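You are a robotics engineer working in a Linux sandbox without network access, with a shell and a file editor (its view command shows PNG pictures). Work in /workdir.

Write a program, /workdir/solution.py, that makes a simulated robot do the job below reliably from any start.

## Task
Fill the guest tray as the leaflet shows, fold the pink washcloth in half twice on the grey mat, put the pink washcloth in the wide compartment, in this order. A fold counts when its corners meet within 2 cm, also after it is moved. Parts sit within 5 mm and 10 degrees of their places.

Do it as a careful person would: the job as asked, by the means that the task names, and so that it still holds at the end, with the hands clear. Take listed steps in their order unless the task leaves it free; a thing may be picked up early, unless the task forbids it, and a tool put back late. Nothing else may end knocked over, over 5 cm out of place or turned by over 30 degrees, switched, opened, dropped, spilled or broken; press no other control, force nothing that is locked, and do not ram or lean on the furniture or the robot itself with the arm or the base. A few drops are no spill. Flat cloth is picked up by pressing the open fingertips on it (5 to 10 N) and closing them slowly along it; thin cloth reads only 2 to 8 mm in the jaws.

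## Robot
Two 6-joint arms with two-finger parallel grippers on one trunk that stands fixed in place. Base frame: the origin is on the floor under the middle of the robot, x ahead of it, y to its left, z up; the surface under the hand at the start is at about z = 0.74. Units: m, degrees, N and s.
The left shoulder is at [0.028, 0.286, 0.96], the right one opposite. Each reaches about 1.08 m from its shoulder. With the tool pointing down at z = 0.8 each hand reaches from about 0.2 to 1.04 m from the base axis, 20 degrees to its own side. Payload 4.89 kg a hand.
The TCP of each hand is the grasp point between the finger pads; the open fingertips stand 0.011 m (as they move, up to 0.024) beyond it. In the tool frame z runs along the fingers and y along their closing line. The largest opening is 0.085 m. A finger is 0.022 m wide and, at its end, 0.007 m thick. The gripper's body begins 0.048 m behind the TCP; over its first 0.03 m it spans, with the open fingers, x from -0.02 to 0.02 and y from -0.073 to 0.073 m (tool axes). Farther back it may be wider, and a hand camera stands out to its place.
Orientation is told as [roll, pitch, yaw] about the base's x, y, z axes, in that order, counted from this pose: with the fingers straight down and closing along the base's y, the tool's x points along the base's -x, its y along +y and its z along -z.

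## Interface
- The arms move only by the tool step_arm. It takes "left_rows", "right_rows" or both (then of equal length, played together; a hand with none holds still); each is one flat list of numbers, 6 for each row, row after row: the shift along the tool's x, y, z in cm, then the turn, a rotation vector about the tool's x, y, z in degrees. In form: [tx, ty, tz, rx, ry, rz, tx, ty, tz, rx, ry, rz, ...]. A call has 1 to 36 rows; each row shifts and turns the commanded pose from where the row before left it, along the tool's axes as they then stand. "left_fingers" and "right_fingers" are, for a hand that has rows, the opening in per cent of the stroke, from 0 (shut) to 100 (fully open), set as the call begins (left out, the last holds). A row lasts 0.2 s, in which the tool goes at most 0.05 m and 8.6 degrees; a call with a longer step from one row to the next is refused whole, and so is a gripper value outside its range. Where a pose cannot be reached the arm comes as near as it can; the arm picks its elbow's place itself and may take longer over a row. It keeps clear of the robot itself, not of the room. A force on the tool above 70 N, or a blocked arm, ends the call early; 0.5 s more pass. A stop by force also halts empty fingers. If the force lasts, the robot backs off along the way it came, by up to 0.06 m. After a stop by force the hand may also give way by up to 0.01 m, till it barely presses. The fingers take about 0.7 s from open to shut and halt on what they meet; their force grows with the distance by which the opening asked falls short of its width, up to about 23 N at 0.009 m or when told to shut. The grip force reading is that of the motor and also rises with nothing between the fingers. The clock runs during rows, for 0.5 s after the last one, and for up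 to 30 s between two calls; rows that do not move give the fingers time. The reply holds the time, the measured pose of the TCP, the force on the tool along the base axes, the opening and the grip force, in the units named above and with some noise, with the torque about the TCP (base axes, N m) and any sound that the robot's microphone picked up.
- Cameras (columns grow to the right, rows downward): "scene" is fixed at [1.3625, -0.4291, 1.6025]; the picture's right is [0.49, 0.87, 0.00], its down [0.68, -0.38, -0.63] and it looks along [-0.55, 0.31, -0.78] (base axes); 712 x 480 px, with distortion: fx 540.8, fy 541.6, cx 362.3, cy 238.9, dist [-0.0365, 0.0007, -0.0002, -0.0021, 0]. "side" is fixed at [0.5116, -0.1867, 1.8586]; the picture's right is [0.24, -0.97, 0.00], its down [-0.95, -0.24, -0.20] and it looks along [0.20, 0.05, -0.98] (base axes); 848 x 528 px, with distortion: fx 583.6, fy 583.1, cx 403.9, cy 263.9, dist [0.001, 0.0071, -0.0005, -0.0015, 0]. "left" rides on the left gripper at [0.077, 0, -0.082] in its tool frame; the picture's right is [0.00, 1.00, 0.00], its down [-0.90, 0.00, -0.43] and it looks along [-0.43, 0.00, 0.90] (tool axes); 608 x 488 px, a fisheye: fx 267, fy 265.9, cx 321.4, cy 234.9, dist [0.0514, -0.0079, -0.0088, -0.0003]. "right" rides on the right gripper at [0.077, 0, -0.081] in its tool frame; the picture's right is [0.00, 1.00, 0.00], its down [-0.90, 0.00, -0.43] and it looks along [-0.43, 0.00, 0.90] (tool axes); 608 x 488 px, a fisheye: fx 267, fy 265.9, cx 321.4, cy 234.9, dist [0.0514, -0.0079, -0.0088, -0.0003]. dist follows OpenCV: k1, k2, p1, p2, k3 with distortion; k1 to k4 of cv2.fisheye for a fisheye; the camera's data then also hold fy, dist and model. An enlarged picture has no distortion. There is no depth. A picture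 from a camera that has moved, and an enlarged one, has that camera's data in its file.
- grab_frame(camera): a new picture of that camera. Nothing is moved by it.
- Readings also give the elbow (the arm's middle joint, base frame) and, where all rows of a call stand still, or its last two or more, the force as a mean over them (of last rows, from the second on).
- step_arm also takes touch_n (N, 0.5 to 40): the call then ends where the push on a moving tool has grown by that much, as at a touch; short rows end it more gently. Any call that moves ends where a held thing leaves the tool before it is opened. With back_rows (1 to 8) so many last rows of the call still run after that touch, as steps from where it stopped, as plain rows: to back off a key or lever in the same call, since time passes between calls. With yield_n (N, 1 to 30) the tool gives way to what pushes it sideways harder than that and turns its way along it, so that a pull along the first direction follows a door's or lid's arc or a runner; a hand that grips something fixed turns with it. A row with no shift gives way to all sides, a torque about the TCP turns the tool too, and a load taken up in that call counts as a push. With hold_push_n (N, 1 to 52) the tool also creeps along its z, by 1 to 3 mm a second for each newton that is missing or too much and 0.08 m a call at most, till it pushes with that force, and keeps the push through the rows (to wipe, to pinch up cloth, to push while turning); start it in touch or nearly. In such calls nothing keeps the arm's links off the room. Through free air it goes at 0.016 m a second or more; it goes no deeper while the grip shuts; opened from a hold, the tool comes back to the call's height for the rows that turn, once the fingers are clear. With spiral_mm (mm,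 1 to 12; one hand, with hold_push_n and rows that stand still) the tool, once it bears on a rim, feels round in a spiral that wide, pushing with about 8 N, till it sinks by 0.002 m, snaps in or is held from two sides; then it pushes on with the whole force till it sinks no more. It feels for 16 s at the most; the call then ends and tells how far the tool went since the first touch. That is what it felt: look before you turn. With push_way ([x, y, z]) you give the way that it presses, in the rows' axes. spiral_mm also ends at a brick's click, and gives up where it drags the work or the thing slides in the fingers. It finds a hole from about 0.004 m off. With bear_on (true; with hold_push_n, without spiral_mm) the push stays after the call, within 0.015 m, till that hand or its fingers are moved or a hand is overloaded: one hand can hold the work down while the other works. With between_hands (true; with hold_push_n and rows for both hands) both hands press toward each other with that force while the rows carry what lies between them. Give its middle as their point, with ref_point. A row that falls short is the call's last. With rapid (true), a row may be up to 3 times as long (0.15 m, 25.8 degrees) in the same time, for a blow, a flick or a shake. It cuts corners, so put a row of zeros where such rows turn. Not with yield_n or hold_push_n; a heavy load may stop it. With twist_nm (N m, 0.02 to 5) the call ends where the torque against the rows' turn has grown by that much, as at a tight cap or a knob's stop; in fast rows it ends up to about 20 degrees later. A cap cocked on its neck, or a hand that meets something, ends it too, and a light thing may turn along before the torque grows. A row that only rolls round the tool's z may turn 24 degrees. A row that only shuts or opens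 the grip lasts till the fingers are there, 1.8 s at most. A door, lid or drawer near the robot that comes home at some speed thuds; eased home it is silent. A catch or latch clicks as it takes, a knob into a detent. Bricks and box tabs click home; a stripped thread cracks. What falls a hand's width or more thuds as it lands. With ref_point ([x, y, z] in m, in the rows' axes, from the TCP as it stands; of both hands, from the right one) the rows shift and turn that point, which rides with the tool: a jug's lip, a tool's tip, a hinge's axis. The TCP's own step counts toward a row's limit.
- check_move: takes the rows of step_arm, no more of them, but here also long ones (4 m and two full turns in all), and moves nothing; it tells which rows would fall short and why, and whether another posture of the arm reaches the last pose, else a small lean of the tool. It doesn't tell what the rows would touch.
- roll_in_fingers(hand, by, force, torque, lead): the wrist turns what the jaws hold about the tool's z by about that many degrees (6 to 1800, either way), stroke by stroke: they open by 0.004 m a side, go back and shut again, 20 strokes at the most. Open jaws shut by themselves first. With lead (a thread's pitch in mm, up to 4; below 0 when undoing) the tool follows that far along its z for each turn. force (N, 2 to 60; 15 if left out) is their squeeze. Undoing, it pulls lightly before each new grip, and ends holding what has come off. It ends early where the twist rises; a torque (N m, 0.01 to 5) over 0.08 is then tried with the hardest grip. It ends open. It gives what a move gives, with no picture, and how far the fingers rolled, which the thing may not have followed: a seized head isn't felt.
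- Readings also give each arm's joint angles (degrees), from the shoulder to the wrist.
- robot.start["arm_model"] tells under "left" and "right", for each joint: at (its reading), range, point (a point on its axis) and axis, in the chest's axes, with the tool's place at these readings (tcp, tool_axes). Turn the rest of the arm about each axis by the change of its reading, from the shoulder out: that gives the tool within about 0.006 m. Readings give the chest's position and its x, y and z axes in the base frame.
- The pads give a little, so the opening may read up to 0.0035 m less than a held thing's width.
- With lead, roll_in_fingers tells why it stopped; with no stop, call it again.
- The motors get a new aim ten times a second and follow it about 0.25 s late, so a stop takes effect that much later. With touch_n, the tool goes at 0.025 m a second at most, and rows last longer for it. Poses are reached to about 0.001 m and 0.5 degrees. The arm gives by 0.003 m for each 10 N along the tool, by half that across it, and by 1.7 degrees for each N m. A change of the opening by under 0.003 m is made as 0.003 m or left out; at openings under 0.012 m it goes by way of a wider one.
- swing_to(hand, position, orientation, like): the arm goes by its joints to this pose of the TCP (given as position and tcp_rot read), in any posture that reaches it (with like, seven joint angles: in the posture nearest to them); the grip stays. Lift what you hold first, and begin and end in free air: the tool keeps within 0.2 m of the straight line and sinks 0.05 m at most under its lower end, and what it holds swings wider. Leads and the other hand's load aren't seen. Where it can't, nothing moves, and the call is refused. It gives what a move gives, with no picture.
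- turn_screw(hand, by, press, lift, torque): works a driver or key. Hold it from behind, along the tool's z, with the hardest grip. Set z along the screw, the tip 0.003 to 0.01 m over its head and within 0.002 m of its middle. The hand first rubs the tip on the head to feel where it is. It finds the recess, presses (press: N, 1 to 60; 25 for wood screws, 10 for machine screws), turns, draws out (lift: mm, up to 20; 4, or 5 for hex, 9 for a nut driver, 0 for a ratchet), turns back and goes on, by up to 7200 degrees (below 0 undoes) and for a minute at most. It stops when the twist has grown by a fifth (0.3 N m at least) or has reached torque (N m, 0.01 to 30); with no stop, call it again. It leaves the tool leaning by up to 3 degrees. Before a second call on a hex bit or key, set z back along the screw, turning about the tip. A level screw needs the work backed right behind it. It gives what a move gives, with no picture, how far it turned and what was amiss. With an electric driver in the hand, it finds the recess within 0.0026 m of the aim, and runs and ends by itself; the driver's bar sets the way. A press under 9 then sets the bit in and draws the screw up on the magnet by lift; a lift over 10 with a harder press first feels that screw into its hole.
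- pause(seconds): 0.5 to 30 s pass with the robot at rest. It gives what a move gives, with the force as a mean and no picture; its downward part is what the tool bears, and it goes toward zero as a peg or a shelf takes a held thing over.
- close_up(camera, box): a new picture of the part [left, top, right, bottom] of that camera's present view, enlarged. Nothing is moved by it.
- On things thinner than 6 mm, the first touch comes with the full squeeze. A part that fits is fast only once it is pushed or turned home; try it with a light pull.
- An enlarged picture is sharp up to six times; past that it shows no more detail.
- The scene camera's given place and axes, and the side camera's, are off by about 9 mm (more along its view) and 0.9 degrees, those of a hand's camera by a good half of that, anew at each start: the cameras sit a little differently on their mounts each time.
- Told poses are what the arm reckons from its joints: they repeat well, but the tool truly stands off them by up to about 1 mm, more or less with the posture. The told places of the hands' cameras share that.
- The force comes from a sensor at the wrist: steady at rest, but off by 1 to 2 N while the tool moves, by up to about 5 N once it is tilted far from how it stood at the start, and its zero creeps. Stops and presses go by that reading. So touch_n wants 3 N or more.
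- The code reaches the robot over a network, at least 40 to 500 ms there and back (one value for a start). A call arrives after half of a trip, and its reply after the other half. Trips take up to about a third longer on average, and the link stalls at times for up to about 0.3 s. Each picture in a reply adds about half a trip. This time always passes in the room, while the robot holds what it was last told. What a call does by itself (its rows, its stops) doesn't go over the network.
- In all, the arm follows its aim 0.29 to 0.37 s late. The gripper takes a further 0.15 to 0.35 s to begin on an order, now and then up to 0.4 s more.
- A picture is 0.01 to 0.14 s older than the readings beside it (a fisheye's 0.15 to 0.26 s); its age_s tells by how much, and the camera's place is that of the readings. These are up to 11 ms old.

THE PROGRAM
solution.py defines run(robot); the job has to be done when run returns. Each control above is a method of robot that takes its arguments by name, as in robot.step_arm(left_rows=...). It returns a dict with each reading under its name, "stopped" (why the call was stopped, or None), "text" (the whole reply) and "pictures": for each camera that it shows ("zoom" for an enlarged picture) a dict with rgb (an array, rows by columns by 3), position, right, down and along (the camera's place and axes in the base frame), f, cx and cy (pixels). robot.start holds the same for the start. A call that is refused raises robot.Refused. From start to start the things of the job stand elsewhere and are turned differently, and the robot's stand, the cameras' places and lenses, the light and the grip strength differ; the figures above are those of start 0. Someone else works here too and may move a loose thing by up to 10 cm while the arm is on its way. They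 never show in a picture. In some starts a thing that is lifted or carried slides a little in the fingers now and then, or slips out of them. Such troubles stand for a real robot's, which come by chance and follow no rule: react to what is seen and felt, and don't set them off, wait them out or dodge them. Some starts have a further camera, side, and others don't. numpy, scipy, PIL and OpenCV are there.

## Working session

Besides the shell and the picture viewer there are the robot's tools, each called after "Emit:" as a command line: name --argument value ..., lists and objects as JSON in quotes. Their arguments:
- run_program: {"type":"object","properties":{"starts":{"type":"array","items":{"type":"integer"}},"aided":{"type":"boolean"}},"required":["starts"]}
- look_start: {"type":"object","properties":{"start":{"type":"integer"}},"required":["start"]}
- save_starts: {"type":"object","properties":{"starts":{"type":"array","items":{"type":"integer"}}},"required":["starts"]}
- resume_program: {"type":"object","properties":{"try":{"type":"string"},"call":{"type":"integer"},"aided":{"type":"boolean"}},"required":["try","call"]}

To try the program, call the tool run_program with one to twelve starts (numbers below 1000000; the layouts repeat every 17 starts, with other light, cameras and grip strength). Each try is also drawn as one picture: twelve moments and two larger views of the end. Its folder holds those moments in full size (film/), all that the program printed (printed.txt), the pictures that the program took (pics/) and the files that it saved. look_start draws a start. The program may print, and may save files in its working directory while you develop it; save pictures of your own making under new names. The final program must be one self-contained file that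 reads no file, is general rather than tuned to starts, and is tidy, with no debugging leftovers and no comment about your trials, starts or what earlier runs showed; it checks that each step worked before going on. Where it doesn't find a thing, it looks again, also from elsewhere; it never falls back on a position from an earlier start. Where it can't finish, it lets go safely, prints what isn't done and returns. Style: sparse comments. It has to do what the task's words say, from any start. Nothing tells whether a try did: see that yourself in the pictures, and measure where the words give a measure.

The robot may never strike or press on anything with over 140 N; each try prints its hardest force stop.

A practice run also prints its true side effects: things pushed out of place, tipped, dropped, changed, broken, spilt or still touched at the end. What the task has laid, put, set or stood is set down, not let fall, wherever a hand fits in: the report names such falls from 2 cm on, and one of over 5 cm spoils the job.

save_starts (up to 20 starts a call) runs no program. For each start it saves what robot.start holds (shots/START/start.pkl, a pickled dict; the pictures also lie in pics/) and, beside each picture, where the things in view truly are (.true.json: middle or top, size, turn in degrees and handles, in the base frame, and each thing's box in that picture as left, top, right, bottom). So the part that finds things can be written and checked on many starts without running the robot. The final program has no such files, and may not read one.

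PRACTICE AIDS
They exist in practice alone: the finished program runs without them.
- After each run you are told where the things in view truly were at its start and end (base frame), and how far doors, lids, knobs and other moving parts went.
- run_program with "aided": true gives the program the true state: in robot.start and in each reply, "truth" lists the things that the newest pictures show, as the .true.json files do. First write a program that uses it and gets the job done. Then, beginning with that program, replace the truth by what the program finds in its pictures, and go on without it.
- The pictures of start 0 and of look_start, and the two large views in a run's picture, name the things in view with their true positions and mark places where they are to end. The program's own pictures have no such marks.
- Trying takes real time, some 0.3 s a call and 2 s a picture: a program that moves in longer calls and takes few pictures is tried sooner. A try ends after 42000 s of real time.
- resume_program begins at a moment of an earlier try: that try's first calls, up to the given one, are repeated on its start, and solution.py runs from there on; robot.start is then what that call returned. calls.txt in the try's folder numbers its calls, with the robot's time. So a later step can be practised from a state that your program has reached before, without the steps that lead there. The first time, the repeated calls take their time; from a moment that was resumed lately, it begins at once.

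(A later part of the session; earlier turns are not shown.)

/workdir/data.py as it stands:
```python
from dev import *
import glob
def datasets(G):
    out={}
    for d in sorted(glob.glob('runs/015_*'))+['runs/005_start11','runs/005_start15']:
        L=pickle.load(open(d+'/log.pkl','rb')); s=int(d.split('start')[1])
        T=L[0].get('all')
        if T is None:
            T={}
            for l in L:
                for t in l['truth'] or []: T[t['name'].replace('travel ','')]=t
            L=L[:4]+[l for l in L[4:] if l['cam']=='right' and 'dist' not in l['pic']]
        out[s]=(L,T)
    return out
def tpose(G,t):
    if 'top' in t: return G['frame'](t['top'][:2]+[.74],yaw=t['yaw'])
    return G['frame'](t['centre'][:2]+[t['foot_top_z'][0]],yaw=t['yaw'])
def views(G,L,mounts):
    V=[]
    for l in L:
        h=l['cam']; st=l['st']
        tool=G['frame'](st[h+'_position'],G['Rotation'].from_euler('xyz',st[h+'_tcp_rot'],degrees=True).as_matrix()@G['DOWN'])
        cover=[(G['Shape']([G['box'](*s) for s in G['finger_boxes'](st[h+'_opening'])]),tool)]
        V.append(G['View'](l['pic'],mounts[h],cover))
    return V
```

```bash
cd /workdir && cat src/g_parts.py; cat dbg.py f2.py mk.sh
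```

```text
# ---------------------------------------------------------------- filling the tray

# A way to move a part to a goal: the tool's poses where it takes it and where it puts it down.
Grasp = namedtuple("Grasp", "part hand hold take opening put goal")
RELEASE = 0.006
IN_HAND = vec(0.0015, 0.001, 0.0015, 1, 2, 1)


def hold_pose(height, width, yaw, tilt):
    """The tool in a part's axes, with the lowest corner of the fingertips at that height."""
    axes = tool_axes(yaw, tilt)
    pad = height + 0.011 * abs(axes[2, 0]) - 0.010 * axes[2, 2]
    return frame(UP * pad + axes[:, 2] * (0.010 - tip_length(width)), axes)


def centred(hold, held):
    """The jaws centre what they hold and turn its flat sides to themselves."""
    held = shifted(held, vec(0, -carry(held, UP * hold.height)[1], 0))
    if hold.across is not None:
        side = held[:3, :3] @ turn(UP * hold.across)[:, 0]
        held = held @ frame(yaw=np.degrees(np.arcsin(np.cross(side, [0, np.sign(side[1]), 0]) @ held[:3, 2])))
    return held


def aimed(grasp, held, goal):
    """The tool's pose, near the planned one, that has the held part at the goal."""
    spin = yaw_of(inverse(goal) @ grasp.put @ held)
    return goal @ frame(yaw=spin if grasp.part.round else spin - wrap(spin, 180)) @ inverse(held)


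class Planner:
    def __init__(self, rig, table):
        self.rig, self.table = rig, table

    def room(self, hand, tool, opening, part, spare=0.001):
        if not reachable(hand, tool, spare):
            return -np.inf
        skin = carry(tool, hand_skin(opening))
        return min(self.table.clearance(skin, part), skin[:, 2].min() - TABLE_Z + 0.002)

    def best_hold(self, hand, part, pose, hold, tilt, extras, least):
        """The cheapest way to have the hand at the part: (cost, tool's pose, opening)."""
        best, roll_now = (np.inf, None, None), posture(hand, self.rig.pose(hand))[1]
        for yaw in range(0, 360, 15) if hold.across is None else (hold.across - 90, hold.across + 90):
            tool = pose @ hold_pose(hold.height, hold.width, yaw, tilt)
            for extra in extras:
                opening = min(hold.width + extra, STROKE)
                room, roll = self.room(hand, tool, opening, part, 0.009), posture(hand, tool)[1]
                cost = (max(0.008 - room, 0) * 1000 + (extras[0] - extra) * 300
                        + (abs(roll) + abs(roll - roll_now)) / 120)
                if room > least and cost < best[0]:
                    best = cost, tool, opening
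        return best

    def plan(self, hand, part, start, goal):
        best, grasp = np.inf, None
        for rank, hold in enumerate(part.holds):
            for tilt in (0, 8, 16, -8, 24, -16):
                cost = 3 * rank + abs(tilt) / 5
                if cost >= best:
                    continue
                taking, take, opening = self.best_hold(hand, part, start, hold, tilt, (0.02, 0.01), 0.002)
                if cost + taking < best:
                    putting, put, _ = self.best_hold(hand, part, goal, hold, tilt, (RELEASE,), 0)
                    if cost + taking + putting < best:
                        best, grasp = cost + taking + putting, Grasp(part, hand, hold, take, opening, put, goal)
        return grasp

    def straight_in(self, part, start):
        return self.plan("right", part, start, self.table.at[TRAY] @ part.seat)

    def put_aside(self, part, good):
        """A grasp that takes the part to a free spot on the table that is good for what comes next."""
        start = self.table.at[part]
        for spot in self.table.free_spots(part, place_of(start)):
            for yaw in [yaw_of(start)] + [yaw_of(self.table.at[TRAY])] * (not part.round):
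                goal = frame(spot, yaw=yaw)
                for hand in ("right", "left") if good(goal) else ():
                    grasp = self.plan(hand, part, start, goal)
                    if grasp:
                        return grasp
        return None

    def choose(self, part):
        """Straight into the tray; else by way of a free spot; else a neighbour has to make room first."""
        start = self.table.at[part]
        grasp = self.straight_in(part, start) or self.put_aside(part, lambda spot: self.straight_in(part, spot))
        for neighbour in self.table.loose_near(place_of(start), 0.12):
            if grasp is None and neighbour is not part:
                grasp = self.put_aside(neighbour, lambda spot: np.linalg.norm((spot - start)[:2, 3]) > 0.13)
        if grasp is None:
            raise Trouble(f"no way was found to take the {part.name}")
        return grasp


class Filler(Planner):
    def fill(self):
        for part in LEAFLET_ORDER:
            for _ in range(10):
                try:
                    if part not in self.table.at:
                        self.table.search(part)
                    self.deliver(*self.take(part))
                except Mishap as mishap:
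                    print(f"{part.name}: {mishap}")
                    self.table.let_go()
                if part in self.table.seated:
                    break
            else:
                raise Trouble(f"the {part.name} could not be put in its place")

    def approach(self, part):
        """Go over what is to be taken next, till a look from there shows it where it was thought to be."""
        grasp = self.choose(part)
        for _ in range(4):
            last, before = grasp, place_of(self.table.at[grasp.part])
            self.table.travel(last.hand, last.take, opening=last.opening)
            view = self.rig.look(last.hand)
            if last.part not in self.table.review(view, before):
                del self.table.at[last.part]
                raise Mishap(f"the {last.part.name} is not where it was")
            note("review", last.part, self.table.at[last.part], np.linalg.norm(place_of(self.table.at[last.part]) - before), view)
            grasp = self.choose(part)
            if grasp[:2] == last[:2] and np.linalg.norm(place_of(self.table.at[grasp.part]) - before) < 0.02:
                break
        self.table.travel(grasp.hand, grasp.take, opening=grasp.opening, rest=0)
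        return grasp

    def take(self, wanted):
        """Pick up the part or what is in its way; gives the grasp and the part's pose in the tool's axes."""
        rig, table = self.rig, self.table
        grasp = self.approach(wanted)
        part, hand, hold = grasp[:3]
        top = carry(table.at[part], part.skin)[:, 2].max()
        rig.go({hand: [shifted(grasp.take, UP * (top + 0.03 - grasp.take[2, 3]))]}, rest=0)
        if rig.feel(hand, grasp.take, 0.005):
            raise Mishap(f"the hand met something beside the {part.name}")
        view = rig.look(hand, carry(table.at[part], part.skin))
        starts = [nudged(table.at[part], vec(x, y, 0, 0, 0, 0)) for x, y in 0.003 * CROSS]
        pose, share = best_fit(part.shape, starts, view, ON_TABLE * [0.3, 0.3, 1, 0, 0, 1], table.hiders(part))
        note("at", part, pose, share, view)
        if share < 0.5:
            raise Mishap(f"the {part.name} is not between the fingers")
        rig.go({hand: [shifted(grasp.take, (pose - table.at[part])[:3, 3] * [1, 1, 0])]}, rest=0)
        rig.grip({hand: hold.width - 0.010})
        note("gripped", part, pose, rig.opening(hand))
        if not self.holding(grasp):
            rig.grip({hand: grasp.opening})
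            raise Mishap(f"the {part.name} was not gripped")
        table.trodden.append(carry(table.at.pop(part), part.skin)[:, :2])
        return grasp, centred(hold, inverse(rig.pose(hand)) @ pose)

    def holding(self, grasp):
        return abs(self.rig.opening(grasp.hand) - grasp.hold.width) < 0.005

    def see_held(self, grasp, held, view):
        """The part's pose in the tool's axes, from a picture; it may have slid or turned between the pads."""
        part, tool = grasp.part, self.rig.pose(grasp.hand)
        if not self.holding(grasp):
            raise Mishap(f"the {part.name} slipped out")
        pads = frame(UP * (tip_length(grasp.hold.width) - 0.01))
        best = held, 0.0
        for slides, twists in ((0.003 * CROSS, [0]), (0.005 * PATCH, [-20, -10, 0, 10, 20])):
            starts = [tool @ nudged(pads, vec(x, 0, z, 0, twist, 0)) @ inverse(pads) @ held
                      for x, z in slides for twist in twists]
            pose, share = best_fit(part.shape, starts, view, IN_HAND, (), tool @ pads)
            note("held", part, pose, share, view)
            if share > max(best[1] + 0.08, 0.35):
                best = inverse(tool) @ pose, share
            if share > 0.55:
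                break
        return best[0]

    def deliver(self, grasp, held):
        rig, table = self.rig, self.table
        part, hand = grasp[:2]
        rig.go({hand: [shifted(rig.pose(hand), UP * 0.012)]}, rest=0)
        seated = False
        if grasp.goal[2, 3] > TABLE_Z + 0.001:
            try:
                seated, held = self.insert(grasp, held)
            except Mishap as mishap:
                if not self.holding(grasp):
                    raise
                print(f"{part.name}: {mishap}")
        if not seated:
            held = self.set_down(grasp, held)
        left_at = rig.pose(hand) @ held
        rig.grip({hand: grasp.hold.width + RELEASE})
        rig.go({hand: [shifted(rig.pose(hand), UP * 0.015), table.aloft(hand, rig.pose(hand))]}, rest=2)
        if not seated:
            table.at[part] = frame(vec(left_at[:2, 3], TABLE_Z), yaw=yaw_of(left_at))
        elif table.sees_seated(hand, part):
            table.seated.append(part)

    def carry_to(self, grasp, held, goal):
        tool = aimed(grasp, held, goal)
        self.table.travel(grasp.hand, tool, tool[2, 3] - goal[2, 3] + 0.004, rest=2)
        view = self.rig.look(grasp.hand)
        return view, self.see_held(grasp, held, view)

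    def insert(self, grasp, held):
        """Lower the part into its place; gives whether it went home, and how it lies in the hand."""
        rig, table = self.rig, self.table
        part, hand = grasp[:2]
        for _ in range(4):
            before = table.at[TRAY]
            view, held = self.carry_to(grasp, held, before @ part.seat)
            if not table.refind_tray(view, [(part.shape, rig.pose(hand) @ held)]) or table.at[TRAY] is not before:
                continue
            goal = before @ part.seat
            if self.room(hand, aimed(grasp, held, goal), grasp.hold.width, part) < -0.0015:
                break
            rig.go({hand: [shifted(aimed(grasp, held, goal), UP * (part.entry + 0.006))]}, step=0.03, rest=3)
            view = rig.look(hand, np.vstack([carry(rig.pose(hand) @ held, part.skin), carry(goal, ring(0.06, part.entry))]))
            held = self.see_held(grasp, held, view)
            tray, share = fit(TRAY.shape, before, [view], ON_TABLE * [0.07, 0.07, 0.5, 0, 0, 0.05], (0.002, 0.001, 0.0006),
                              table.hiders() + [(part.shape, rig.pose(hand) @ held)])
            note("tray", TRAY, tray, share, view)
            if share > 0.4 and self.lower(grasp, aimed(grasp, held, tray @ part.seat), part.entry):
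                return True, held
        return False, held

    def lower(self, grasp, tool, entry):
        rig, hand = self.rig, grasp.hand
        rig.go({hand: [shifted(tool, UP * (entry + 0.003))]}, rest=0)
        rig.feel(hand, shifted(tool, -UP * 0.002), 0.002)
        note("down", grasp.part, tool, rig.pose(hand)[2, 3] - tool[2, 3])
        if self.holding(grasp) and rig.pose(hand)[2, 3] - tool[2, 3] > max(entry / 2, 0.004):
            way = (rig.pose(hand)[:3, :3].T @ -UP).round(4).tolist()
            rig.play({hand: [rig.pose(hand)] * 3}, hold_push_n=6, spiral_mm=3, push_way=way)
            note("spiral", grasp.part, tool, rig.pose(hand)[2, 3] - tool[2, 3])
        return rig.pose(hand)[2, 3] - tool[2, 3] < max(entry / 2, 0.004)

    def set_down(self, grasp, held):
        """Stand the part on the table: at its goal if that is there and free, else wherever there is room."""
        rig, table = self.rig, self.table
        part, hand = grasp[:2]
        goals = [frame(spot, yaw=yaw_of(grasp.goal)) for spot in table.free_spots(part, place_of(grasp.goal))]
        if grasp.goal[2, 3] < TABLE_Z + 0.001:
            goals.insert(0, grasp.goal)
        for goal in goals:
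            if self.is_free(grasp, held, goal):
                view, held = self.carry_to(grasp, held, goal)
                table.review(view, place_of(goal))
                if self.is_free(grasp, held, goal):
                    tool = aimed(grasp, held, goal)
                    rig.go({hand: [shifted(tool, UP * 0.012)]}, step=0.03, rest=0)
                    rig.feel(hand, shifted(tool, -UP * 0.003), 0.002)
                    return held
        raise Trouble(f"there is no room to put the {part.name} down")

    def is_free(self, grasp, held, goal):
        return (self.room(grasp.hand, aimed(grasp, held, goal), grasp.hold.width + RELEASE, grasp.part) > 0
                and self.table.clearance(carry(goal, grasp.part.skin)) > 0.003)


# ---- development harness
import pickle, time
class Spy:
    def __init__(s,robot):
        s.r=robot; s.start=robot.start; s.Refused=robot.Refused; s.log=[]; s.st=robot.start; s.truth={}; s.tag=''; s.n=0; s.t0=time.time(); s.note(robot.start)
    def note(s,r):
        for t in r.get('truth') or []: s.truth[t['name'].replace('travel ','')]=t
    def __getattr__(s,name):
        def f(**kw):
            r=getattr(s.r,name)(**kw); s.note(r); s.n+=1
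            if 't' in r: s.st=r
            if r.get('stopped'): log('   [%d] stopped: %s'%(s.n,r['stopped'][:150]),'as much as was asked' not in r['stopped'] and 'sank' not in r['stopped'])
            for p in (r.get('pictures') or {}).values():
                s.log.append(dict(cam=kw.get('camera'),tag=s.tag,n=s.n,pic=p,st={k:v for k,v in s.st.items() if k not in('pictures','text','truth','arm_model')},truth=r.get('truth')))
            return r
        return f
    def tpose(s,name):
        t=s.truth[name]
        if 'top' in t: return frame(t['top'][:2]+[TABLE_Z],yaw=t['yaw'])
        return frame(t['centre'][:2]+[t['foot_top_z'][0]],yaw=t['yaw'])
    def aim(s,cam,pt,half,tag=''):
        c=s.cams[cam] if hasattr(s,'cams') and 'cams' in s.__dict__ else s.start['pictures'][cam]
        d=np.array(pt)-c['position']; z=d@c['along']; u=c['cx']+c['f']*(d@c['right'])/z; v=c['cy']+c['f']*(d@c['down'])/z
        w=c['f']*half/z; H,W=c['rgb'].shape[:2]; s.tag=tag
        return s.close_up(camera=cam,box=[int(x) for x in (max(0,u-w*W/H),max(0,v-w),min(W,u+w*W/H),min(H,v+w))])
    def save(s):
        pickle.dump(s.log,open('log.pkl','wb')); print('real %.0f s, calls %d'%(time.time()-s.t0,s.n))
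SPY=[None]; LOUD=('away',)
def log(t,loud):
    open('notes.txt','a').write(t+'\n')
    if loud: print(t.split(' l(')[0].split(' r(')[0])
def note(tag,body,pose,value,extra=None):
    spy=SPY[0]; t=spy.truth.get(body.name); txt=''
    if t and isinstance(extra,View) and 'centre' in t:
        mid=carry(pose,UP*t['size'][2]/2); e=(mid-np.array(t['centre']))*1e3
        txt='err %4.1f %4.1f %4.1f'%tuple(e)
        if not getattr(body,'round',False): txt+=' yaw %.1f'%wrap(yaw_of(pose)-t['yaw'],180)
        txt+=' lean %.1f/%s z %s'%(lean_of(pose),t['tilt'],t['foot_top_z'][0])
    if isinstance(extra,View):
        l=spy.log[-1]; l['tag']+=' '+tag; l.setdefault('over',[]).append((body.name,pose)); l['mount']=extra.camera.mount.copy(); l['wood']=extra.camera.wood
    odd=tag=='spiral' or (tag in('at','held','tray','seated') and value<.55) or (tag=='review' and value>.015)
    log('[%d] t%.0f %s %s %.3f %s'%(spy.n,spy.st['t'],body.name.split()[0 if 'bottle' in body.name else 1][:5],tag,value,txt),odd)
PRM=dict(shift=.006,flap1=.002,z1=.02,flap2=.0105,z2=.03,x2=-.003)
def note_sides(s): log('   sides %s'%(s*1e3).round().astype(int).ravel().tolist(),0)
def note_cloth(tag,F,outline=None,view=None):
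    spy=SPY[0]; t=spy.truth.get('pink washcloth'); txt=''; st=spy.st
    if t:
        c=np.array(t['own_corners']); c=carry(inverse(F.axes),c); d=np.linalg.norm(c[:,None,:2]-c[None,:,:2],axis=2).max()
        txt=' '.join('(%d %d %d)'%tuple(x) for x in (c*1000).round())+' top %d'%((t['top_z']-.74)*1e3)+(' SPREAD %d'%(d*1e3) if d<.1 else '')
    if outline is not None:
        txt+=' est '+' '.join('(%d %d)'%tuple((p*1e3).round()[:2]) for p in (outline if len(outline)==1 else [corner(outline,*k) for k in ((-1,1),(-1,-1),(1,-1),(1,1))]))
        l=spy.log[-1]; l['tag']+=' '+tag; l['outline']=outline; l['axes']=F.axes; l['mount']=view.camera.mount.copy(); l['wood']=view.camera.wood
    else:
        for h in SIDE:
            p=F.tip(h)
            if p[2]<.26: txt+=' %s(%d %d %d) w%.1f F%s'%(h[0],*(p*1e3).round(),st[h+'_opening']*1e3,np.round(st[h+'_wrist_force']).astype(int).tolist())
        if tag in SHOTS and t: spy.aim('scene',np.array(t['centre'])+[0,0,.01],.12,tag)
    log('[%d] t%.0f %s %s'%(spy.n,st['t'],tag,txt),tag in LOUD)
SHOTS=()
def snap(table,tag):
    spy=SPY[0]
    s=dict(n=spy.n,cams={h:(c.mount.tolist(),[float(x) for x in c.wood]) for h,c in table.rig.cameras.items()},at={b.name:p.tolist() for b,p in table.at.items()},seated=[b.name for b in table.seated],trodden=[t[::9].tolist() for t in table.trodden])
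    open('state_%s.py'%tag,'w').write('\nSTATE=%r\n'%s); log('STATE %s call %d'%(tag,spy.n),0)
def restore(robot):
    spy=SPY[0]=Spy(robot); pics={}
    for c in ('scene','left','right'):
        r=robot.grab_frame(camera=c); spy.note(r); pics[c]=r['pictures'][c]
    spy.n=STATE['n']+3; spy.start=dict(robot.start); spy.start['pictures']=pics
    rig=Rig(spy); table=Table(rig); by={b.name:b for b in [TRAY,MAT]+LEAFLET_ORDER}
    for h,(m,w) in STATE['cams'].items(): rig.cameras[h].mount[:]=m; rig.cameras[h].wood=np.array(w,np.float32)
    table.at={by[n]:np.array(p) for n,p in STATE['at'].items()}; table.seated=[by[n] for n in STATE['seated']]; table.trodden=[np.array(t) for t in STATE['trodden']]
    return spy,rig,table
def note_found(f): pass

def run(robot):
    spy=SPY[0]=Spy(robot); rig=Rig(spy); table=Table(rig)
    try:
        table.survey(); print('survey',spy.n,spy.st['t'],[b.name for b in LEAFLET_ORDER if b not in table.at], 'mat err',((table.at[MAT]-spy.tpose('grey mat'))[:2,3]*1e3).round(1)); snap(table,'survey')
        Filler(rig,table).fill(); snap(table,'filled')
        F=Folder(rig,table); F.attempt(F.first_fold); snap(table,'fold1'); F.attempt(F.second_fold); snap(table,'fold2'); F.attempt(F.put_away)
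    except Trouble as e: print('TROUBLE',e)
    finally: spy.save()
#!/bin/bash
# mk.sh extra.py... : sources + harness + experiment
cat src/[a-x]_*.py dbg.py "$@" > solution.py; python3 -c "compile(open('solution.py').read(),'s','exec')"
```

```bash
cd /workdir && cat src/h_cloth.py; cat ov.py dev.py rep.py; ls runs
```

```text
# ---------------------------------------------------------------- the washcloth

AHEAD, LEFT = np.eye(3)[:2]
FLAT, HALVED, QUARTERED = (0.26, 0.26), (0.135, 0.265), (0.14, 0.145)
LAST_FOOTHOLD = MAT_SIDE / 2 - 0.006


def corner(outline, x, y):
    """The outline's corner toward a diagonal; where layers differ, as far out as any of them reaches."""
    outward = outline * [x, y, 0]
    near = np.linalg.norm(outward - outward[outward.sum(axis=1).argmax()], axis=1) < 0.018
    return outward[near].max(axis=0) * [x, y, 0]


def edge(outline, at, out, half=0.011):
    """How far out the outline reaches within a finger's width of the line through a point."""
    return (outline[np.abs((outline - at) @ np.cross(UP, out)) < half] @ out).max()


def foothold(rim, gap):
    """How far out the outer finger comes down: beside the cloth's rim, but not against the side of the mat."""
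    return rim + gap if rim > MAT_SIDE / 2 + 0.02 else min(rim + gap, LAST_FOOTHOLD)


def measures(outline, size):
    """Whether the outline is a rectangle of about that depth and width."""
    far_left, far_right, near_right, near_left = (corner(outline, *way) for way in ((1, 1), (1, -1), (-1, -1), (-1, 1)))
    sides = np.linalg.norm([[far_left - near_left, far_left - far_right],
                            [far_right - near_right, near_left - near_right]], axis=2)
    note_sides(sides)
    return np.abs(sides - size).max() < 0.022


class Folder:
    """Works in the mat's axes (x away from the robot, y to its left, z from the table up), later in the tray's."""

    def __init__(self, rig, table):
        self.rig, self.table = rig, table
        self.axes = self.mat = self.squared(table.at[MAT], 90)
        self.skew = 0.0

    @staticmethod
    def squared(pose, period, yaw=0):
        return frame(vec(pose[:2, 3], TABLE_Z), yaw=wrap(yaw_of(pose) + yaw, period))

    def attempt(self, step):
        for _ in range(3):
            try:
                self.axes = self.mat
                return step()
            except Mishap as mishap:
                print(f"washcloth: {mishap}")
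                self.table.let_go()
        raise Trouble("the washcloth could not be handled")

    def outline(self, view, middle, half, height):
        """The outline of the largest pink patch around a point, taken to lie at that height."""
        middle = carry(self.axes, middle)[:2]
        plan = Plan([view], middle - half, middle + half, 0.001)
        mask = cv2.morphologyEx((plan.layer(height, "pink") > 0.5).astype(np.uint8), cv2.MORPH_OPEN, np.ones((3, 3)))
        loops = cv2.findContours(mask, cv2.RETR_EXTERNAL, cv2.CHAIN_APPROX_NONE)[0]
        if not loops or max(map(cv2.contourArea, loops)) < 600:
            raise Mishap("it is not in sight")
        columns, rows = max(loops, key=cv2.contourArea)[:, 0].T
        return carry(inverse(self.axes), plan.points(height)[rows, columns]) * [1, 1, 0]

    def glance(self, hand, middle, half, height):
        view = self.rig.look(hand, carry(self.axes, middle + oblong(2 * half, 2 * half, height)))
        outline = self.outline(view, middle, half, height)
        note_cloth("glance", self, outline, view)
        return outline

    def survey(self, hand, middle, size, height):
        """The outline of the whole cloth, which has to be of that size; if it isn't, another look is taken."""
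        half = max(size) / 2 + 0.05
        for yaw, farther in ((0, 0), (25, 0.06), (-25, 0.06)):
            target = carry(self.axes, middle)
            pose = viewpoint(target, 0.2 + 0.8 * half + farther, yaw_of(self.axes) + yaw, 0)
            self.table.travel(hand, within_reach(hand, pose, target), -1, STROKE, rest=3)
            outline = self.glance(hand, middle, half + farther, height)
            if measures(outline, size):
                return outline
            middle = outline.mean(axis=0)
        raise Trouble("the washcloth does not lie as it should")

    def tool(self, hand, tip, out, lean, opening=0.0, level=False):
        """Fingertips at a point, closing along out, the outer finger lower by lean; tilted as the reach needs."""
        axes = turn(np.cross(UP, out) * lean) @ tool_axes(-90 if out[0] else 0)
        poses = [self.axes @ frame(tip, turn(out * tilt) @ axes) @ frame(-UP * tip_length(opening))
                 for tilt in sorted(range(-24, 25), key=abs)]
        if level:
            return next((pose for pose in poses if reachable(hand, pose, 0.004)), poses[0])
        return within_reach(hand, poses[0], carry(self.axes, tip))

    def tip(self, hand):
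        return carry(inverse(self.axes) @ self.rig.pose(hand), UP * tip_length(self.rig.opening(hand)))

    def hover(self, spots, out, opening, lean):
        table = self.table
        self.rig.go({hand: [table.aloft(hand, self.rig.pose(hand)),
                            table.aloft(hand, self.tool(hand, spot, out, lean, opening, True))]
                     for hand, spot in spots.items()}, openings=dict.fromkeys(spots, opening), rest=3)

    def work_jaws(self, hands, way, openings, **options):
        """Take the jaws through some openings, moving the hands so that the finger opposite to way stays put."""
        rig, way = self.rig, self.axes[:3, :3] @ way
        for before, after in zip(openings, openings[1:]):
            poses = {hand: shifted(rig.pose(hand), way * (after - before) / 2) for hand in hands}
            paths = {hand: [within_reach(hand, pose, carry(pose, UP * tip_length(after)), 0)] * 2
                     for hand, pose in poses.items()}
            stop = rig.play(paths, dict.fromkeys(hands, after), **options)
            if stop and "hold_push_n" in options:
                raise Mishap(stop)

    def pinch(self, spots, out, opening, lean, steps, thickness):
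        """Press the open fingertips on the cloth's edge and close them; with steps, the inner one stays put."""
        rig = self.rig
        tools = {hand: self.tool(hand, spot, out, lean, opening, True) for hand, spot in spots.items()}
        rig.go({hand: [shifted(tool, UP * 0.03), tool @ frame(-UP * 0.004 - UP * 0.001 * lean)]
                for hand, tool in tools.items()})
        rig.play({hand: [rig.pose(hand)] * 7 for hand in spots}, hold_push_n=7)
        note_cloth("press", self)
        self.work_jaws(spots, out, np.linspace(opening, 0.008, steps + 1), hold_push_n=7)
        rig.play({hand: [rig.pose(hand)] * (2 if steps else 5) for hand in spots}, dict.fromkeys(spots, 0), hold_push_n=7)
        note_cloth("shut", self)
        if not all(thickness[0] < rig.opening(hand) < thickness[1] for hand in spots):
            self.release(spots, out, opening)
            raise Mishap("it was not pinched")

    def draw(self, tips, out, waypoints, step=0.025, rest=1):
        """Carry the held edge: the waypoints are (way outward from the tips, height, lean)."""
        self.rig.go({hand: [self.tool(hand, tip + out * way + UP * height, out, lean) for way, height, lean in waypoints]
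                     for hand, tip in tips.items()}, step, rest=rest)
        if any(self.rig.opening(hand) < 0.0015 for hand in tips):
            raise Mishap("it slipped out")

    def release(self, hands, way, opening):
        """Let the pinched flap unroll along way while the other finger stays on the cloth, then rise."""
        rig = self.rig
        note_cloth("down", self)
        self.work_jaws(hands, way, np.linspace(max(map(rig.opening, hands)), opening, 4))
        note_cloth("open", self)
        rig.go({hand: [within_reach(hand, shifted(rig.pose(hand), UP * 0.09))] for hand in hands}, 0.02)
        note_cloth("away", self)

    def first_fold(self):
        """Both hands draw the cloth nearer by its near corners, then lay those on the far ones.

        The top layer goes a little to the right, as the second fold will push it out to the left.
        """
        out, opening, inset = -AHEAD, 0.04, 0.02

        def spot(outline, side):
            at = corner(outline, -1, side) - LEFT * side * inset
            return vec(opening / 2 - foothold(edge(outline, at, out), 0.006), at[1], 0.006)

        whole = self.survey("left", UP * 0, FLAT, 0.006)
        spots = {hand: spot(whole, side) for hand, side in SIDE.items()}
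        self.hover(spots, out, opening, 4)
        flaps = {}
        for hand, side in SIDE.items():
            outline = self.glance(hand, corner(whole, -1, side), 0.05, 0.006)
            if np.linalg.norm(corner(outline, -1, side) - corner(whole, -1, side)) > 0.015:
                raise Mishap("it has been moved")
            spots[hand] = spot(outline, side)
            flaps[hand] = spots[hand][0] + opening / 2 - corner(outline, -1, side)[0]
        self.pinch(spots, out, opening, 4, 0, (0.002, 0.009))
        half = np.linalg.norm(self.tip("left") - self.tip("right")) / 2
        tips = {hand: vec(-0.008, 0.006 + side * half, 0) for hand, side in SIDE.items()}
        start = np.mean([spot[0] for spot in spots.values()])
        self.draw(tips, out, [(-0.005 - start, 0.06, 4), (0.186, 0.12, 4)], rest=3)
        note_cloth("dragged", self)
        far = {hand: corner(self.glance(hand, tips[hand] + LEFT * side * inset, 0.055, 0.006), 1, side)
               for hand, side in SIDE.items()}
        middle, along = (far["left"] + far["right"]) / 2 - LEFT * PRM['shift'], unit(far["left"] - far["right"])
        tips = {hand: middle + along * side * half + out * (flaps[hand] + PRM['flap1']) for hand, side in SIDE.items()}
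        self.skew = far["right"][0] - far["left"][0]
        self.draw(tips, out, [(0.1, 0.125, 10), (0, PRM['z1'], 20)])
        self.release(SIDE, -out, 0.06)

    def second_fold(self):
        """The left hand draws the doubled cloth to the left, then lays its left edge on its right one."""
        out, opening, inset = LEFT, 0.048, 0.06
        outline = self.survey("left", AHEAD * -0.07, HALVED, 0.009)
        far_left = corner(outline, 1, 1)
        spot = far_left - AHEAD * inset
        inner = foothold(edge(outline, spot, out), 0.006) - opening
        spots, flap = {"left": vec(spot[0], inner + opening / 2, 0.007)}, far_left[1] - inner
        self.hover(spots, out, opening, 8)
        self.pinch(spots, out, opening, 8, 4, (0.005, 0.014))
        right = -edge(outline, spot, -out)
        tips = {"left": vec(spot[0], max(right + 0.008, self.room_for_hand() - MAT_SIDE / 2), 0)}
        self.draw(tips, out, [(inner - right, 0.022, 8)], 0.02)
        note_cloth("dragged", self)
        self.draw(tips, out, [(inner - right - 0.03, 0.075, 4), (0.135, 0.12, 0)], rest=3)
        far_right = corner(self.glance("left", tips["left"] + vec(inset - 0.02, -0.02, 0), 0.06, 0.017), 1, -1)
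        tips = {"left": vec(spot[0] + self.skew + PRM['x2'], far_right[1] + flap + PRM['flap2'], 0)}
        self.draw(tips, out, [(0, PRM['z2'], 10)])
        self.release(tips, -out, 0.066)

    def room_for_hand(self):
        """How far in from the mat's right side the cloth has to lie for the right hand to take it there."""
        for margin in np.arange(0.03, 0.15, 0.005):
            tool = self.tool("right", vec(-0.06, margin + 0.022 - MAT_SIDE / 2, 0.01), -LEFT, 12, 0.062, True)
            if self.table.clearance(carry(tool, hand_skin(0.062)), MAT) > 0.015:
                break
        return margin

    def put_away(self):
        """The right hand takes the stack by its open side and draws it, toward the robot, into the compartment."""
        table, out, opening = self.table, -LEFT, 0.062
        table.look_at_tray()
        outline = self.survey("right", vec(-0.07, self.room_for_hand() - 0.085, 0), QUARTERED, 0.018)
        spot = corner(outline, 1, -1) - AHEAD * 0.05
        spot[1] = opening / 2 - foothold(edge(outline, spot, out), 0.008)
        spots, tips = {"right": spot + UP * 0.01}, {"right": spot}
        self.hover(spots, out, opening, 12)
        self.pinch(spots, out, opening, 12, 4, (0.009, 0.02))
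        compartment = self.squared(table.at[TRAY] @ frame(COMPARTMENT_MIDDLE), 180, 90)
        behind = compartment[1, 3] < table.at[TRAY][1, 3]
        height = table.safe_height() + 0.11 - TABLE_Z if behind else 0.17
        self.draw(tips, out, [(-0.045, 0.09, 12), (-0.06, height, 15)])
        note_cloth("up", self)
        self.axes, out = compartment, -AHEAD
        tips = {"right": LEFT * -0.013}
        self.draw(tips, out, [(-0.09, height, 20)], 0.03)
        self.draw(tips, out, [(-0.09, 0.125, 20), (-0.045, 0.1, 15), (-0.005, 0.065, 12)], 0.02, 0)
        self.draw(tips, out, [(0.015, 0.03, 12), (0.028, 0.017, 12)], 0.01)
        self.release(tips, out, 0.056)
        if np.abs(self.survey("right", UP * 0, QUARTERED, 0.02)).max() > 0.105:
            raise Trouble("the washcloth hangs over the compartment's rim")
# ov.py rundir "idx expr" cols w : overlay noted poses
from data import *
G=load_src(*'abcde'); globals().update(G)
def load(d):
    L=pickle.load(open(d+'/log.pkl','rb')); return L
def view_of(l):
    c=Camera(); c.mount=l.get('mount',np.zeros(6)).copy(); c.wood=l.get('wood',np.zeros(3))
    return views(G,[l],{l['cam']:c})[0] if l['cam'] in SIDE else View(l['pic'],c)
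BY={b.name:b for b in [TRAY,MAT]+LEAFLET_ORDER}
if __name__=='__main__':
    L=load(sys.argv[1])
    if len(sys.argv)<3:
        print(' | '.join('%d %s'%(i,l['tag']+' '+(l['over'][0][0].split()[-1] if 'over' in l else '')) for i,l in enumerate(L))); sys.exit()
    idx=eval(sys.argv[2])
    ims=[draw(G,view_of(L[i]),[(BY[n].shape,p) for n,p in L[i].get('over',[]) if n in BY],1 if L[i]['pic']['rgb'].shape[1]>700 else 2) for i in idx]
    sheet(ims,'v/s.png',int(sys.argv[3]),int(sys.argv[4]),[str(i)+L[i]['tag'] for i in idx])
import pickle,glob,sys,json,time
def load_src(*names):
    g={}
    for f in sorted(glob.glob('/workdir/src/*.py')):
        if not names or f.split('/')[-1][0] in names: exec(compile(open(f).read(),f,'exec'),g)
    return g
import cv2, numpy as np
from sheet import sheet
def draw(G,view,things,scale=1,im=None):
    if im is None: im=cv2.resize(view.picture['rgb'][:,:,::-1],None,fx=scale,fy=scale,interpolation=cv2.INTER_CUBIC)
    for shape,pose in things:
        P,_=shape.edges(pose,view,max(.0008,3*view.pixel_size(pose[:3,3]))); P=G['carry'](pose,P); ok=view.shows(P)
        for (u,v),o in zip((view.project(P)+.5)*scale-.5,ok):
            if abs(u)<5000 and abs(v)<5000: cv2.circle(im,(int(u*16),int(v*16)),10,(0,0,255) if o else (255,0,0),-1,cv2.LINE_AA,4)
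    return im
# offline replay of the survey on logged runs
from data import *
G=load_src(); globals().update(G); G['note']=lambda *a:0; G['note_found']=lambda f:0
BY={b.name:b for b in [TRAY,MAT]+LEAFLET_ORDER}
def truth0(L,n=10):
    T={}
    for l in L[:n]:
        for t in l['truth'] or []: T[t['name'].replace('travel ','')]=t
    return T
class FakeRig:
    def __init__(s,L): s.L=L; s.k=0; s.cameras={h:Camera() for h in SIDE}; s.seen=[]
    def go(s,*a,**k): pass
    def look(s,hand,around=None):
        l=s.L[s.k]; s.k+=1; assert l['cam']==hand; v=views(G,[l],s.cameras)[0]; s.seen.append(v); return v
RUNS=sorted(glob.glob('runs/01[67]_*')+glob.glob('runs/02[34]_*'))
def replay(d):
    L=pickle.load(open(d+'/log.pkl','rb')); rig=FakeRig(L); tb=Table(rig); tb.survey(); return L,rig,tb,truth0(L)
if __name__=='__main__':
    f=G['fit']
    def spy(shape,pose,vs,*a,**k):
        p,s=f(shape,pose,vs,*a,**k)
        if shape in(MAT.shape,TRAY.shape): out.append('%.2f'%s+('|' if 'seen' in k else ''))
        return p,s
    G['fit']=spy; G['note_found']=lambda f:out.extend('(%.2f)'%s for _,s in f.values())
    for d in (RUNS if len(sys.argv)<2 else [r for r in RUNS if r.split('start')[1] in sys.argv[1:]]):
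        out=[]; L,rig,tb,T=replay(d)
        e=lambda b:((tb.at[b]-tpose(G,T[b.name]))[:2,3]*1e3).round(1)
        print(d[-7:],' '.join(out),'tray',e(TRAY),'mat',e(MAT),(rig.cameras['left'].mount*[1e3,1e3,1e3,1,1,1]).round(1).tolist(),'miss',[b.name for b in LEAFLET_ORDER if b not in tb.at or b.name in T and np.abs(e(b)).max()>10])
002_start7
003_start7
004_start7
005_start11
005_start15
006_start8
007_start8
008_start8
009_start8
010_start8
011_start8
012_start8
013_start8
014_start8
015_start17
015_start18
015_start19
015_start20
015_start21
015_start22
015_start23
015_start26
015_start27
015_start29
015_start30
015_start31
016_start34
017_start35
018_start8
019_start8
020_start8
021_start8
022_start8
023_start36
023_start44
024_start37
024_start38
024_start39
024_start46
024_start47
024_start49
024_start50
024_start51
```

View /workdir/start0/pics/000_scene.png

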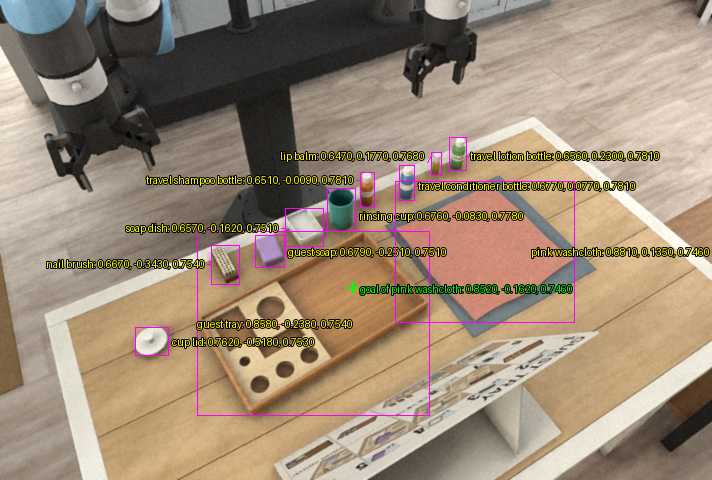

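```bash
cd /workdir && ls runs/024_start37 runs/024_start37/film | head -40; cat data.py; cat runs/024_start37/notes.txt | cut -c1-200
```

```text
runs/024_start37:
calls.txt
film
film.png
log.pkl
notes.txt
pics
printed.txt
solution.py
state_filled.py
state_fold1.py
state_fold2.py
state_survey.py

runs/024_start37/film:
00_0s.png
01_27s.png
02_62s.png
03_83s.png
04_114s.png
05_143s.png
06_179s.png
07_224s.png
08_287s.png
09_338s.png
10_417s.png
11_492s.png
from dev import *
import glob
def datasets(G):
    out={}
    for d in sorted(glob.glob('runs/015_*'))+['runs/005_start11','runs/005_start15']:
        L=pickle.load(open(d+'/log.pkl','rb')); s=int(d.split('start')[1])
        T=L[0].get('all')
        if T is None:
            T={}
            for l in L:
                for t in l['truth'] or []: T[t['name'].replace('travel ','')]=t
            L=L[:4]+[l for l in L[4:] if l['cam']=='right' and 'dist' not in l['pic']]
        out[s]=(L,T)
    return out
def tpose(G,t):
    if 'top' in t: return G['frame'](t['top'][:2]+[.74],yaw=t['yaw'])
    return G['frame'](t['centre'][:2]+[t['foot_top_z'][0]],yaw=t['yaw'])
def views(G,L,mounts):
    V=[]
    for l in L:
        h=l['cam']; st=l['st']
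        tool=G['frame'](st[h+'_position'],G['Rotation'].from_euler('xyz',st[h+'_tcp_rot'],degrees=True).as_matrix()@G['DOWN'])
        cover=[(G['Shape']([G['box'](*s) for s in G['finger_boxes'](st[h+'_opening'])]),tool)]
        V.append(G['View'](l['pic'],mounts[h],cover))
    return V
STATE survey call 18
[20] t47 brush review 0.006 err  5.4 -2.2  0.0 yaw -1.6 lean 0.0/0 z 0.74
[24] t52 brush at 0.580 err  5.5 -0.7  1.5 yaw -0.5 lean 0.0/0 z 0.74
[26] t55 brush gripped 0.023 
[29] t62 brush held 0.549 err  0.4 -4.9  1.2 yaw -0.0 lean 1.1/0 z 0.845
[29] t62 brush held 0.596 err  1.6 -20.3 13.5 yaw -0.1 lean 22.2/0 z 0.845
[31] t66 brush held 0.701 err  0.0  0.7  1.3 yaw 0.0 lean 1.0/1 z 0.764
[31] t66 tray tray 0.953 err  0.3 -0.7  0.5 yaw -0.1 lean 0.0/0 z 0.74
   [33] stopped: stopped in row 5 (right hand): the force on the tool changed by as much as was asked; the commanded pose now lies on the row's line, as far along as t
[33] t69 brush down 0.014 
   [34] stopped: stopped in row 3 (right hand): it sank and bears again, or is held from two sides; the commanded pose is now the measured one
[34] t75 brush spiral 0.001 
[37] t79 brush seated 0.667 err -0.3  0.1  1.0 yaw -0.1 lean 3.7/0 z 0.746
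[39] t83 dish review 0.001 err  0.4  0.6  0.1 yaw 0.3 lean 0.0/0 z 0.74
[43] t89 dish at 0.786 err  0.8  0.7  1.0 yaw -0.6 lean 0.0/0 z 0.74
[45] t92 dish gripped 0.054 
[48] t99 dish held 0.650 err -0.2 -0.9  1.2 yaw -0.0 lean 0.3/0 z 0.844
[50] t102 dish held 0.671 err -0.2 -0.8  0.9 yaw 0.3 lean 0.1/1 z 0.765
[50] t102 tray tray 0.915 err -0.3 -0.2  0.2 yaw -0.2 lean 0.0/0 z 0.74
   [52] stopped: stopped in row 11 (right hand): the force on the tool changed by as much as was asked; the commanded pose now lies on the row's line, as far along as 
[52] t106 dish down 0.001 
[55] t111 dish seated 0.728 err -0.9 -1.0  1.3 yaw -0.2 lean 0.5/0 z 0.746
[57] t114 soap review 0.001 err  0.3 -0.9  0.0 yaw -0.8 lean 0.0/0 z 0.74
[61] t119 soap at 1.000 err  0.3  0.1  0.0 yaw -0.4 lean 0.0/0 z 0.74
[63] t122 soap gripped 0.042 
[66] t128 soap held 0.940 err  0.3 -0.3  0.2 yaw -0.7 lean 0.3/0 z 0.846
[68] t130 soap held 0.973 err  0.4  0.0 -0.2 yaw -0.4 lean 0.5/0 z 0.774
[68] t130 tray tray 0.831 err -0.4  0.2  0.1 yaw -0.2 lean 0.0/0 z 0.74
   [70] stopped: stopped in row 9 (right hand): the force on the tool changed by as much as was asked; the commanded pose now lies on the row's line, as far along as t
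[70] t135 soap down 0.000 
[73] t139 soap seated 0.911 err -1.1 -0.3  1.7 yaw 0.0 lean 0.1/0 z 0.758
[75] t143 balm review 0.001 err  0.3 -0.9  0.1 lean 0.0/0 z 0.74
[79] t149 balm at 0.944 err -0.0  0.2  0.8 lean 0.0/0 z 0.74
[81] t152 balm gripped 0.017 
[84] t158 balm held 0.943 err -0.1 -0.3  0.7 lean 0.6/0 z 0.844
[86] t161 balm held 0.956 err -0.3  0.1  0.4 lean 1.0/1 z 0.765
[86] t161 tray tray 0.978 err -0.0 -0.1  0.2 yaw -0.2 lean 0.0/0 z 0.74
   [88] stopped: stopped in row 5 (right hand): the force on the tool changed by as much as was asked; the commanded pose now lies on the row's line, as far along as t
[88] t164 balm down 0.015 
   [89] stopped: stopped in row 3 (right hand): it sank and bears again, or is held from two sides; the commanded pose is now the measured one
[89] t168 balm spiral 0.001 
[92] t173 balm seated 0.722 err -0.8 -0.1  1.1 lean 0.6/0 z 0.746
[94] t178 cup review 0.001 err -0.3 -0.8 -0.5 lean 0.0/0 z 0.74
[98] t184 cup at 0.661 err  0.3  0.4 -0.1 lean 0.0/0 z 0.74
[100] t187 cup gripped 0.053 
[103] t193 cup held 0.641 err -0.1 -0.2 -0.1 lean 0.7/0 z 0.846
[105] t196 cup held 0.691 err -0.9 -0.3  0.8 lean 0.1/0 z 0.765
[105] t196 tray tray 0.941 err -0.4 -0.3  0.1 yaw -0.2 lean 0.0/0 z 0.74
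   [107] stopped: stopped in row 11 (right hand): the force on the tool changed by as much as was asked; the commanded pose now lies on the row's line, as far along as 
[107] t201 cup down 0.001 
[110] t205 cup seated 0.640 err -0.3 -0.3 -0.9 lean 0.3/0 z 0.746
[112] t208 lid review 0.001 err  0.2 -0.4  0.5 lean 0.0/0 z 0.74
[116] t214 lid at 0.899 err  0.4  0.6  1.1 lean 0.0/0 z 0.74
[118] t217 lid gripped 0.017 
[121] t222 lid held 0.889 err -0.7 -0.1  1.0 lean 1.0/0 z 0.846
[123] t224 lid held 0.833 err -0.6 -0.4  1.4 lean 0.4/1 z 0.826
[123] t224 tray tray 0.879 err  0.0 -0.2  0.1 yaw -0.2 lean 0.0/0 z 0.74
[125] t228 lid down -0.000 
[128] t232 lid seated 0.841 err -0.0 -0.2  1.1 lean 0.7/0 z 0.814
[130] t237 lotio review 0.001 err -0.1 -1.2  0.1 lean 0.0/0 z 0.74
[134] t243 lotio at 0.904 err -0.8 -0.5  0.6 lean 0.0/0 z 0.74
[136] t247 lotio gripped 0.030 
[139] t254 lotio held 0.615 err -1.1 -0.6  2.2 lean 1.3/0 z 0.866
[141] t257 lotio held 0.888 err -1.4  0.2  2.2 lean 0.3/1 z 0.764
[141] t257 tray tray 0.971 err -0.1  0.4  0.1 yaw -0.2 lean 0.0/0 z 0.74
   [143] stopped: stopped in row 11 (right hand): the force on the tool changed by as much as was asked; the commanded pose now lies on the row's line, as far along as 
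[143] t262 lotio down 0.002 
[146] t266 lotio seated 0.835 err -1.5  0.1  1.8 lean 0.1/0 z 0.746
[148] t271 condi review 0.001 err  0.4 -0.9  0.0 lean 0.0/0 z 0.74
[152] t277 condi at 0.839 err -0.2 -0.0  0.6 lean 0.0/0 z 0.74
[154] t280 condi gripped 0.030 
[157] t287 condi held 0.636 err -0.7  0.6  1.9 lean 1.4/0 z 0.865
[159] t290 condi held 0.850 err -0.3  0.4  1.2 lean 0.8/2 z 0.764
[159] t290 tray tray 0.971 err -0.1  0.1  0.3 yaw -0.3 lean 0.0/0 z 0.74
   [161] stopped: stopped in row 11 (right hand): the force on the tool changed by as much as was asked; the commanded pose now lies on the row's line, as far along as 
[161] t294 condi down 0.001 
[164] t298 condi seated 0.831 err -0.8  0.6  2.3 lean 0.6/0 z 0.746
[166] t304 shamp review 0.001 err  0.6  1.0 -0.0 lean 0.0/0 z 0.74
[170] t310 shamp at 0.810 err  1.3  1.4 -1.1 lean 0.0/0 z 0.74
[172] t314 shamp gripped 0.030 
[175] t320 shamp held 0.720 err  0.0  1.2  0.7 lean 0.7/0 z 0.866
   [177] stopped: stopped in row 9 (left hand): the force on the tool changed by as much as was asked; the commanded pose now lies on the row's line, as far along as th
[181] t334 shamp review 0.002 err -0.3 -0.6  0.1 lean 0.0/0 z 0.74
[185] t341 shamp at 0.885 err -0.3 -0.0  0.7 lean 0.0/0 z 0.74
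[187] t344 shamp gripped 0.030 
[190] t351 shamp held 0.543 err  0.7 -0.5 -0.1 lean 1.3/1 z 0.865
[190] t351 shamp held 0.556 err  7.7 -6.0 13.1 lean 6.8/1 z 0.865
[192] t355 shamp held 0.781 err -0.1  0.1  0.7 lean 0.4/1 z 0.766
[192] t355 tray tray 0.969 err -0.2 -0.2  0.2 yaw -0.2 lean 0.0/0 z 0.74
[194] t360 shamp down 0.001 
[197] t364 shamp seated 0.837 err -0.9  0.2  2.1 lean 0.6/0 z 0.746
STATE filled call 197
[199] t370 glance (-140 127 6) (-130 -133 6) (133 -127 6) (123 133 6) top 8 est (-137 127) (-128 -132) (133 -126) (124 133)
   sides [261, 259, 261, 259]
[201] t376 glance (-140 127 6) (-130 -133 6) (133 -127 6) (123 133 6) top 8 est (-137 127) (-131 77) (-87 77) (-87 125)
[202] t376 glance (-140 127 6) (-130 -133 6) (133 -127 6) (123 133 6) top 8 est (-127 -83) (-130 -134) (-78 -133) (-78 -83)
[204] t381 press (-140 127 6) (-130 -133 6) (133 -127 6) (123 133 6) top 8 l(-122 107 4) w40.9 F[-2, 1, 8] r(-115 -114 5) w40.5 F[-1, -1, 7]
[205] t384 shut (-121 125 9) (-112 -133 8) (123 -127 6) (111 132 6) top 20 l(-119 107 5) w4.0 F[3, -1, 9] r(-111 -114 6) w4.0 F[6, 0, 7]
[206] t388 dragged (-198 135 120) (-197 -123 118) (-8 -123 6) (-13 136 6) top 130 l(-196 116 116) w4.0 F[0, 0, -1] r(-195 -104 115) w4.0 F[1, 0, -1]
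[207] t388 glance (-198 135 120) (-197 -123 118) (-8 -123 6) (-13 136 6) top 130 est (-63 131) (-63 81) (-8 81) (-10 135)
[208] t388 glance (-198 135 120) (-197 -123 118) (-8 -123 6) (-13 136 6) top 130 est (-63 -69) (-63 -126) (-5 -124) (-4 -69)
[209] t392 down (-49 128 23) (-44 -130 22) (-8 -123 6) (-13 136 7) top 33 l(-46 110 20) w4.0 F[-1, -1, 0] r(-42 -111 20) w4.0 F[1, 1, -1]
[212] t396 open (-7 127 16) (-13 -129 21) (-8 -123 6) (-13 136 6) top 23 l(-19 110 26) w60.0 F[-1, 0, 0] r(-16 -111 25) w60.0 F[1, 0, -1]
[213] t399 away (-7 127 16) (-11 -129 19) (-8 -124 6) (-13 136 6) top 21 l(-19 110 116) w60.0 F[-1, 0, 0] r(-16 -111 115) w60.0 F[1, 0, -1]
STATE fold1 call 213
[215] t405 glance (-7 127 16) (-11 -129 19) (-8 -124 6) (-13 136 6) top 21 est (-134 133) (-135 -132) (-7 -131) (-3 134)
   sides [131, 265, 128, 265]
[218] t414 press (-6 127 16) (-11 -129 19) (-8 -124 6) (-13 136 6) top 21 l(-63 110 6) w48.5 F[-3, 2, 8]
[223] t421 shut (-16 122 18) (-11 -129 19) (-8 -124 6) (-36 126 6) top 30 l(-63 91 7) w6.8 F[0, 2, 7]
[224] t423 dragged (-15 122 25) (-11 -128 19) (-7 -123 6) (-35 126 10) top 40 l(-64 93 17) w6.8 F[0, 0, 0]
[226] t426 glance (-12 38 131) (-11 -128 19) (-7 -123 6) (-36 49 120) top 144 est (-83 -81) (-83 -123) (-9 -128) (-12 -81)
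[227] t429 down (-8 -45 39) (-10 -128 19) (-7 -123 6) (-35 -34 31) top 52 SPREAD 97 l(-61 -69 29) w6.8 F[0, 1, 1]
[230] t435 open (-2 -132 22) (-9 -128 14) (-7 -123 6) (-9 -125 26) top 37 SPREAD 10 l(-61 -97 37) w65.9 F[0, 0, 0]
[231] t437 away (-2 -132 22) (-9 -128 14) (-7 -123 6) (-9 -125 26) top 37 SPREAD 10 l(-61 -97 126) w65.9 F[0, 0, 0]
STATE fold2 call 231
[235] t446 glance (-2 -132 22) (-9 -128 14) (-7 -123 6) (-9 -125 26) top 37 SPREAD 10 est (-134 -3) (-139 -130) (0 -134) (10 -1)
   sides [144, 133, 139, 127]
[238] t455 press (-2 -132 22) (-9 -128 14) (-7 -123 6) (-9 -125 26) top 37 SPREAD 10 r(-49 -111 15) w61.9 F[0, -1, 1]
[243] t464 shut (-6 -104 37) (-13 -103 25) (-13 -100 19) (-13 -75 60) top 60 SPREAD 29 r(-48 -84 16) w10.8 F[1, -2, 8]
[244] t467 up (-10 -70 186) (-17 -69 175) (-14 -62 167) (-20 -47 212) top 211 SPREAD 25 r(-52 -49 165) w10.8 F[0, -2, 0]
[247] t479 down (-47 -54 39) (-47 -46 29) (-46 -46 15) (-25 -53 61) top 61 SPREAD 23 r(-27 -13 20) w10.4 F[2, -1, 5]
[250] t484 open (-69 -59 17) (-69 -49 11) (-59 -52 9) (-64 -57 30) top 38 SPREAD 12 r(-52 -13 21) w56.4 F[1, -1, 0]
[251] t486 away (-69 -59 17) (-69 -50 11) (-59 -52 9) (-64 -57 30) top 38 SPREAD 12 r(-52 -13 111) w56.4 F[1, 0, -1]
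[253] t492 glance (-69 -59 17) (-69 -50 11) (-59 -52 9) (-64 -57 30) top 38 SPREAD 12 est (-75 78) (-72 -61) (67 -65) (61 76)
   sides [136, 141, 139, 139]
```

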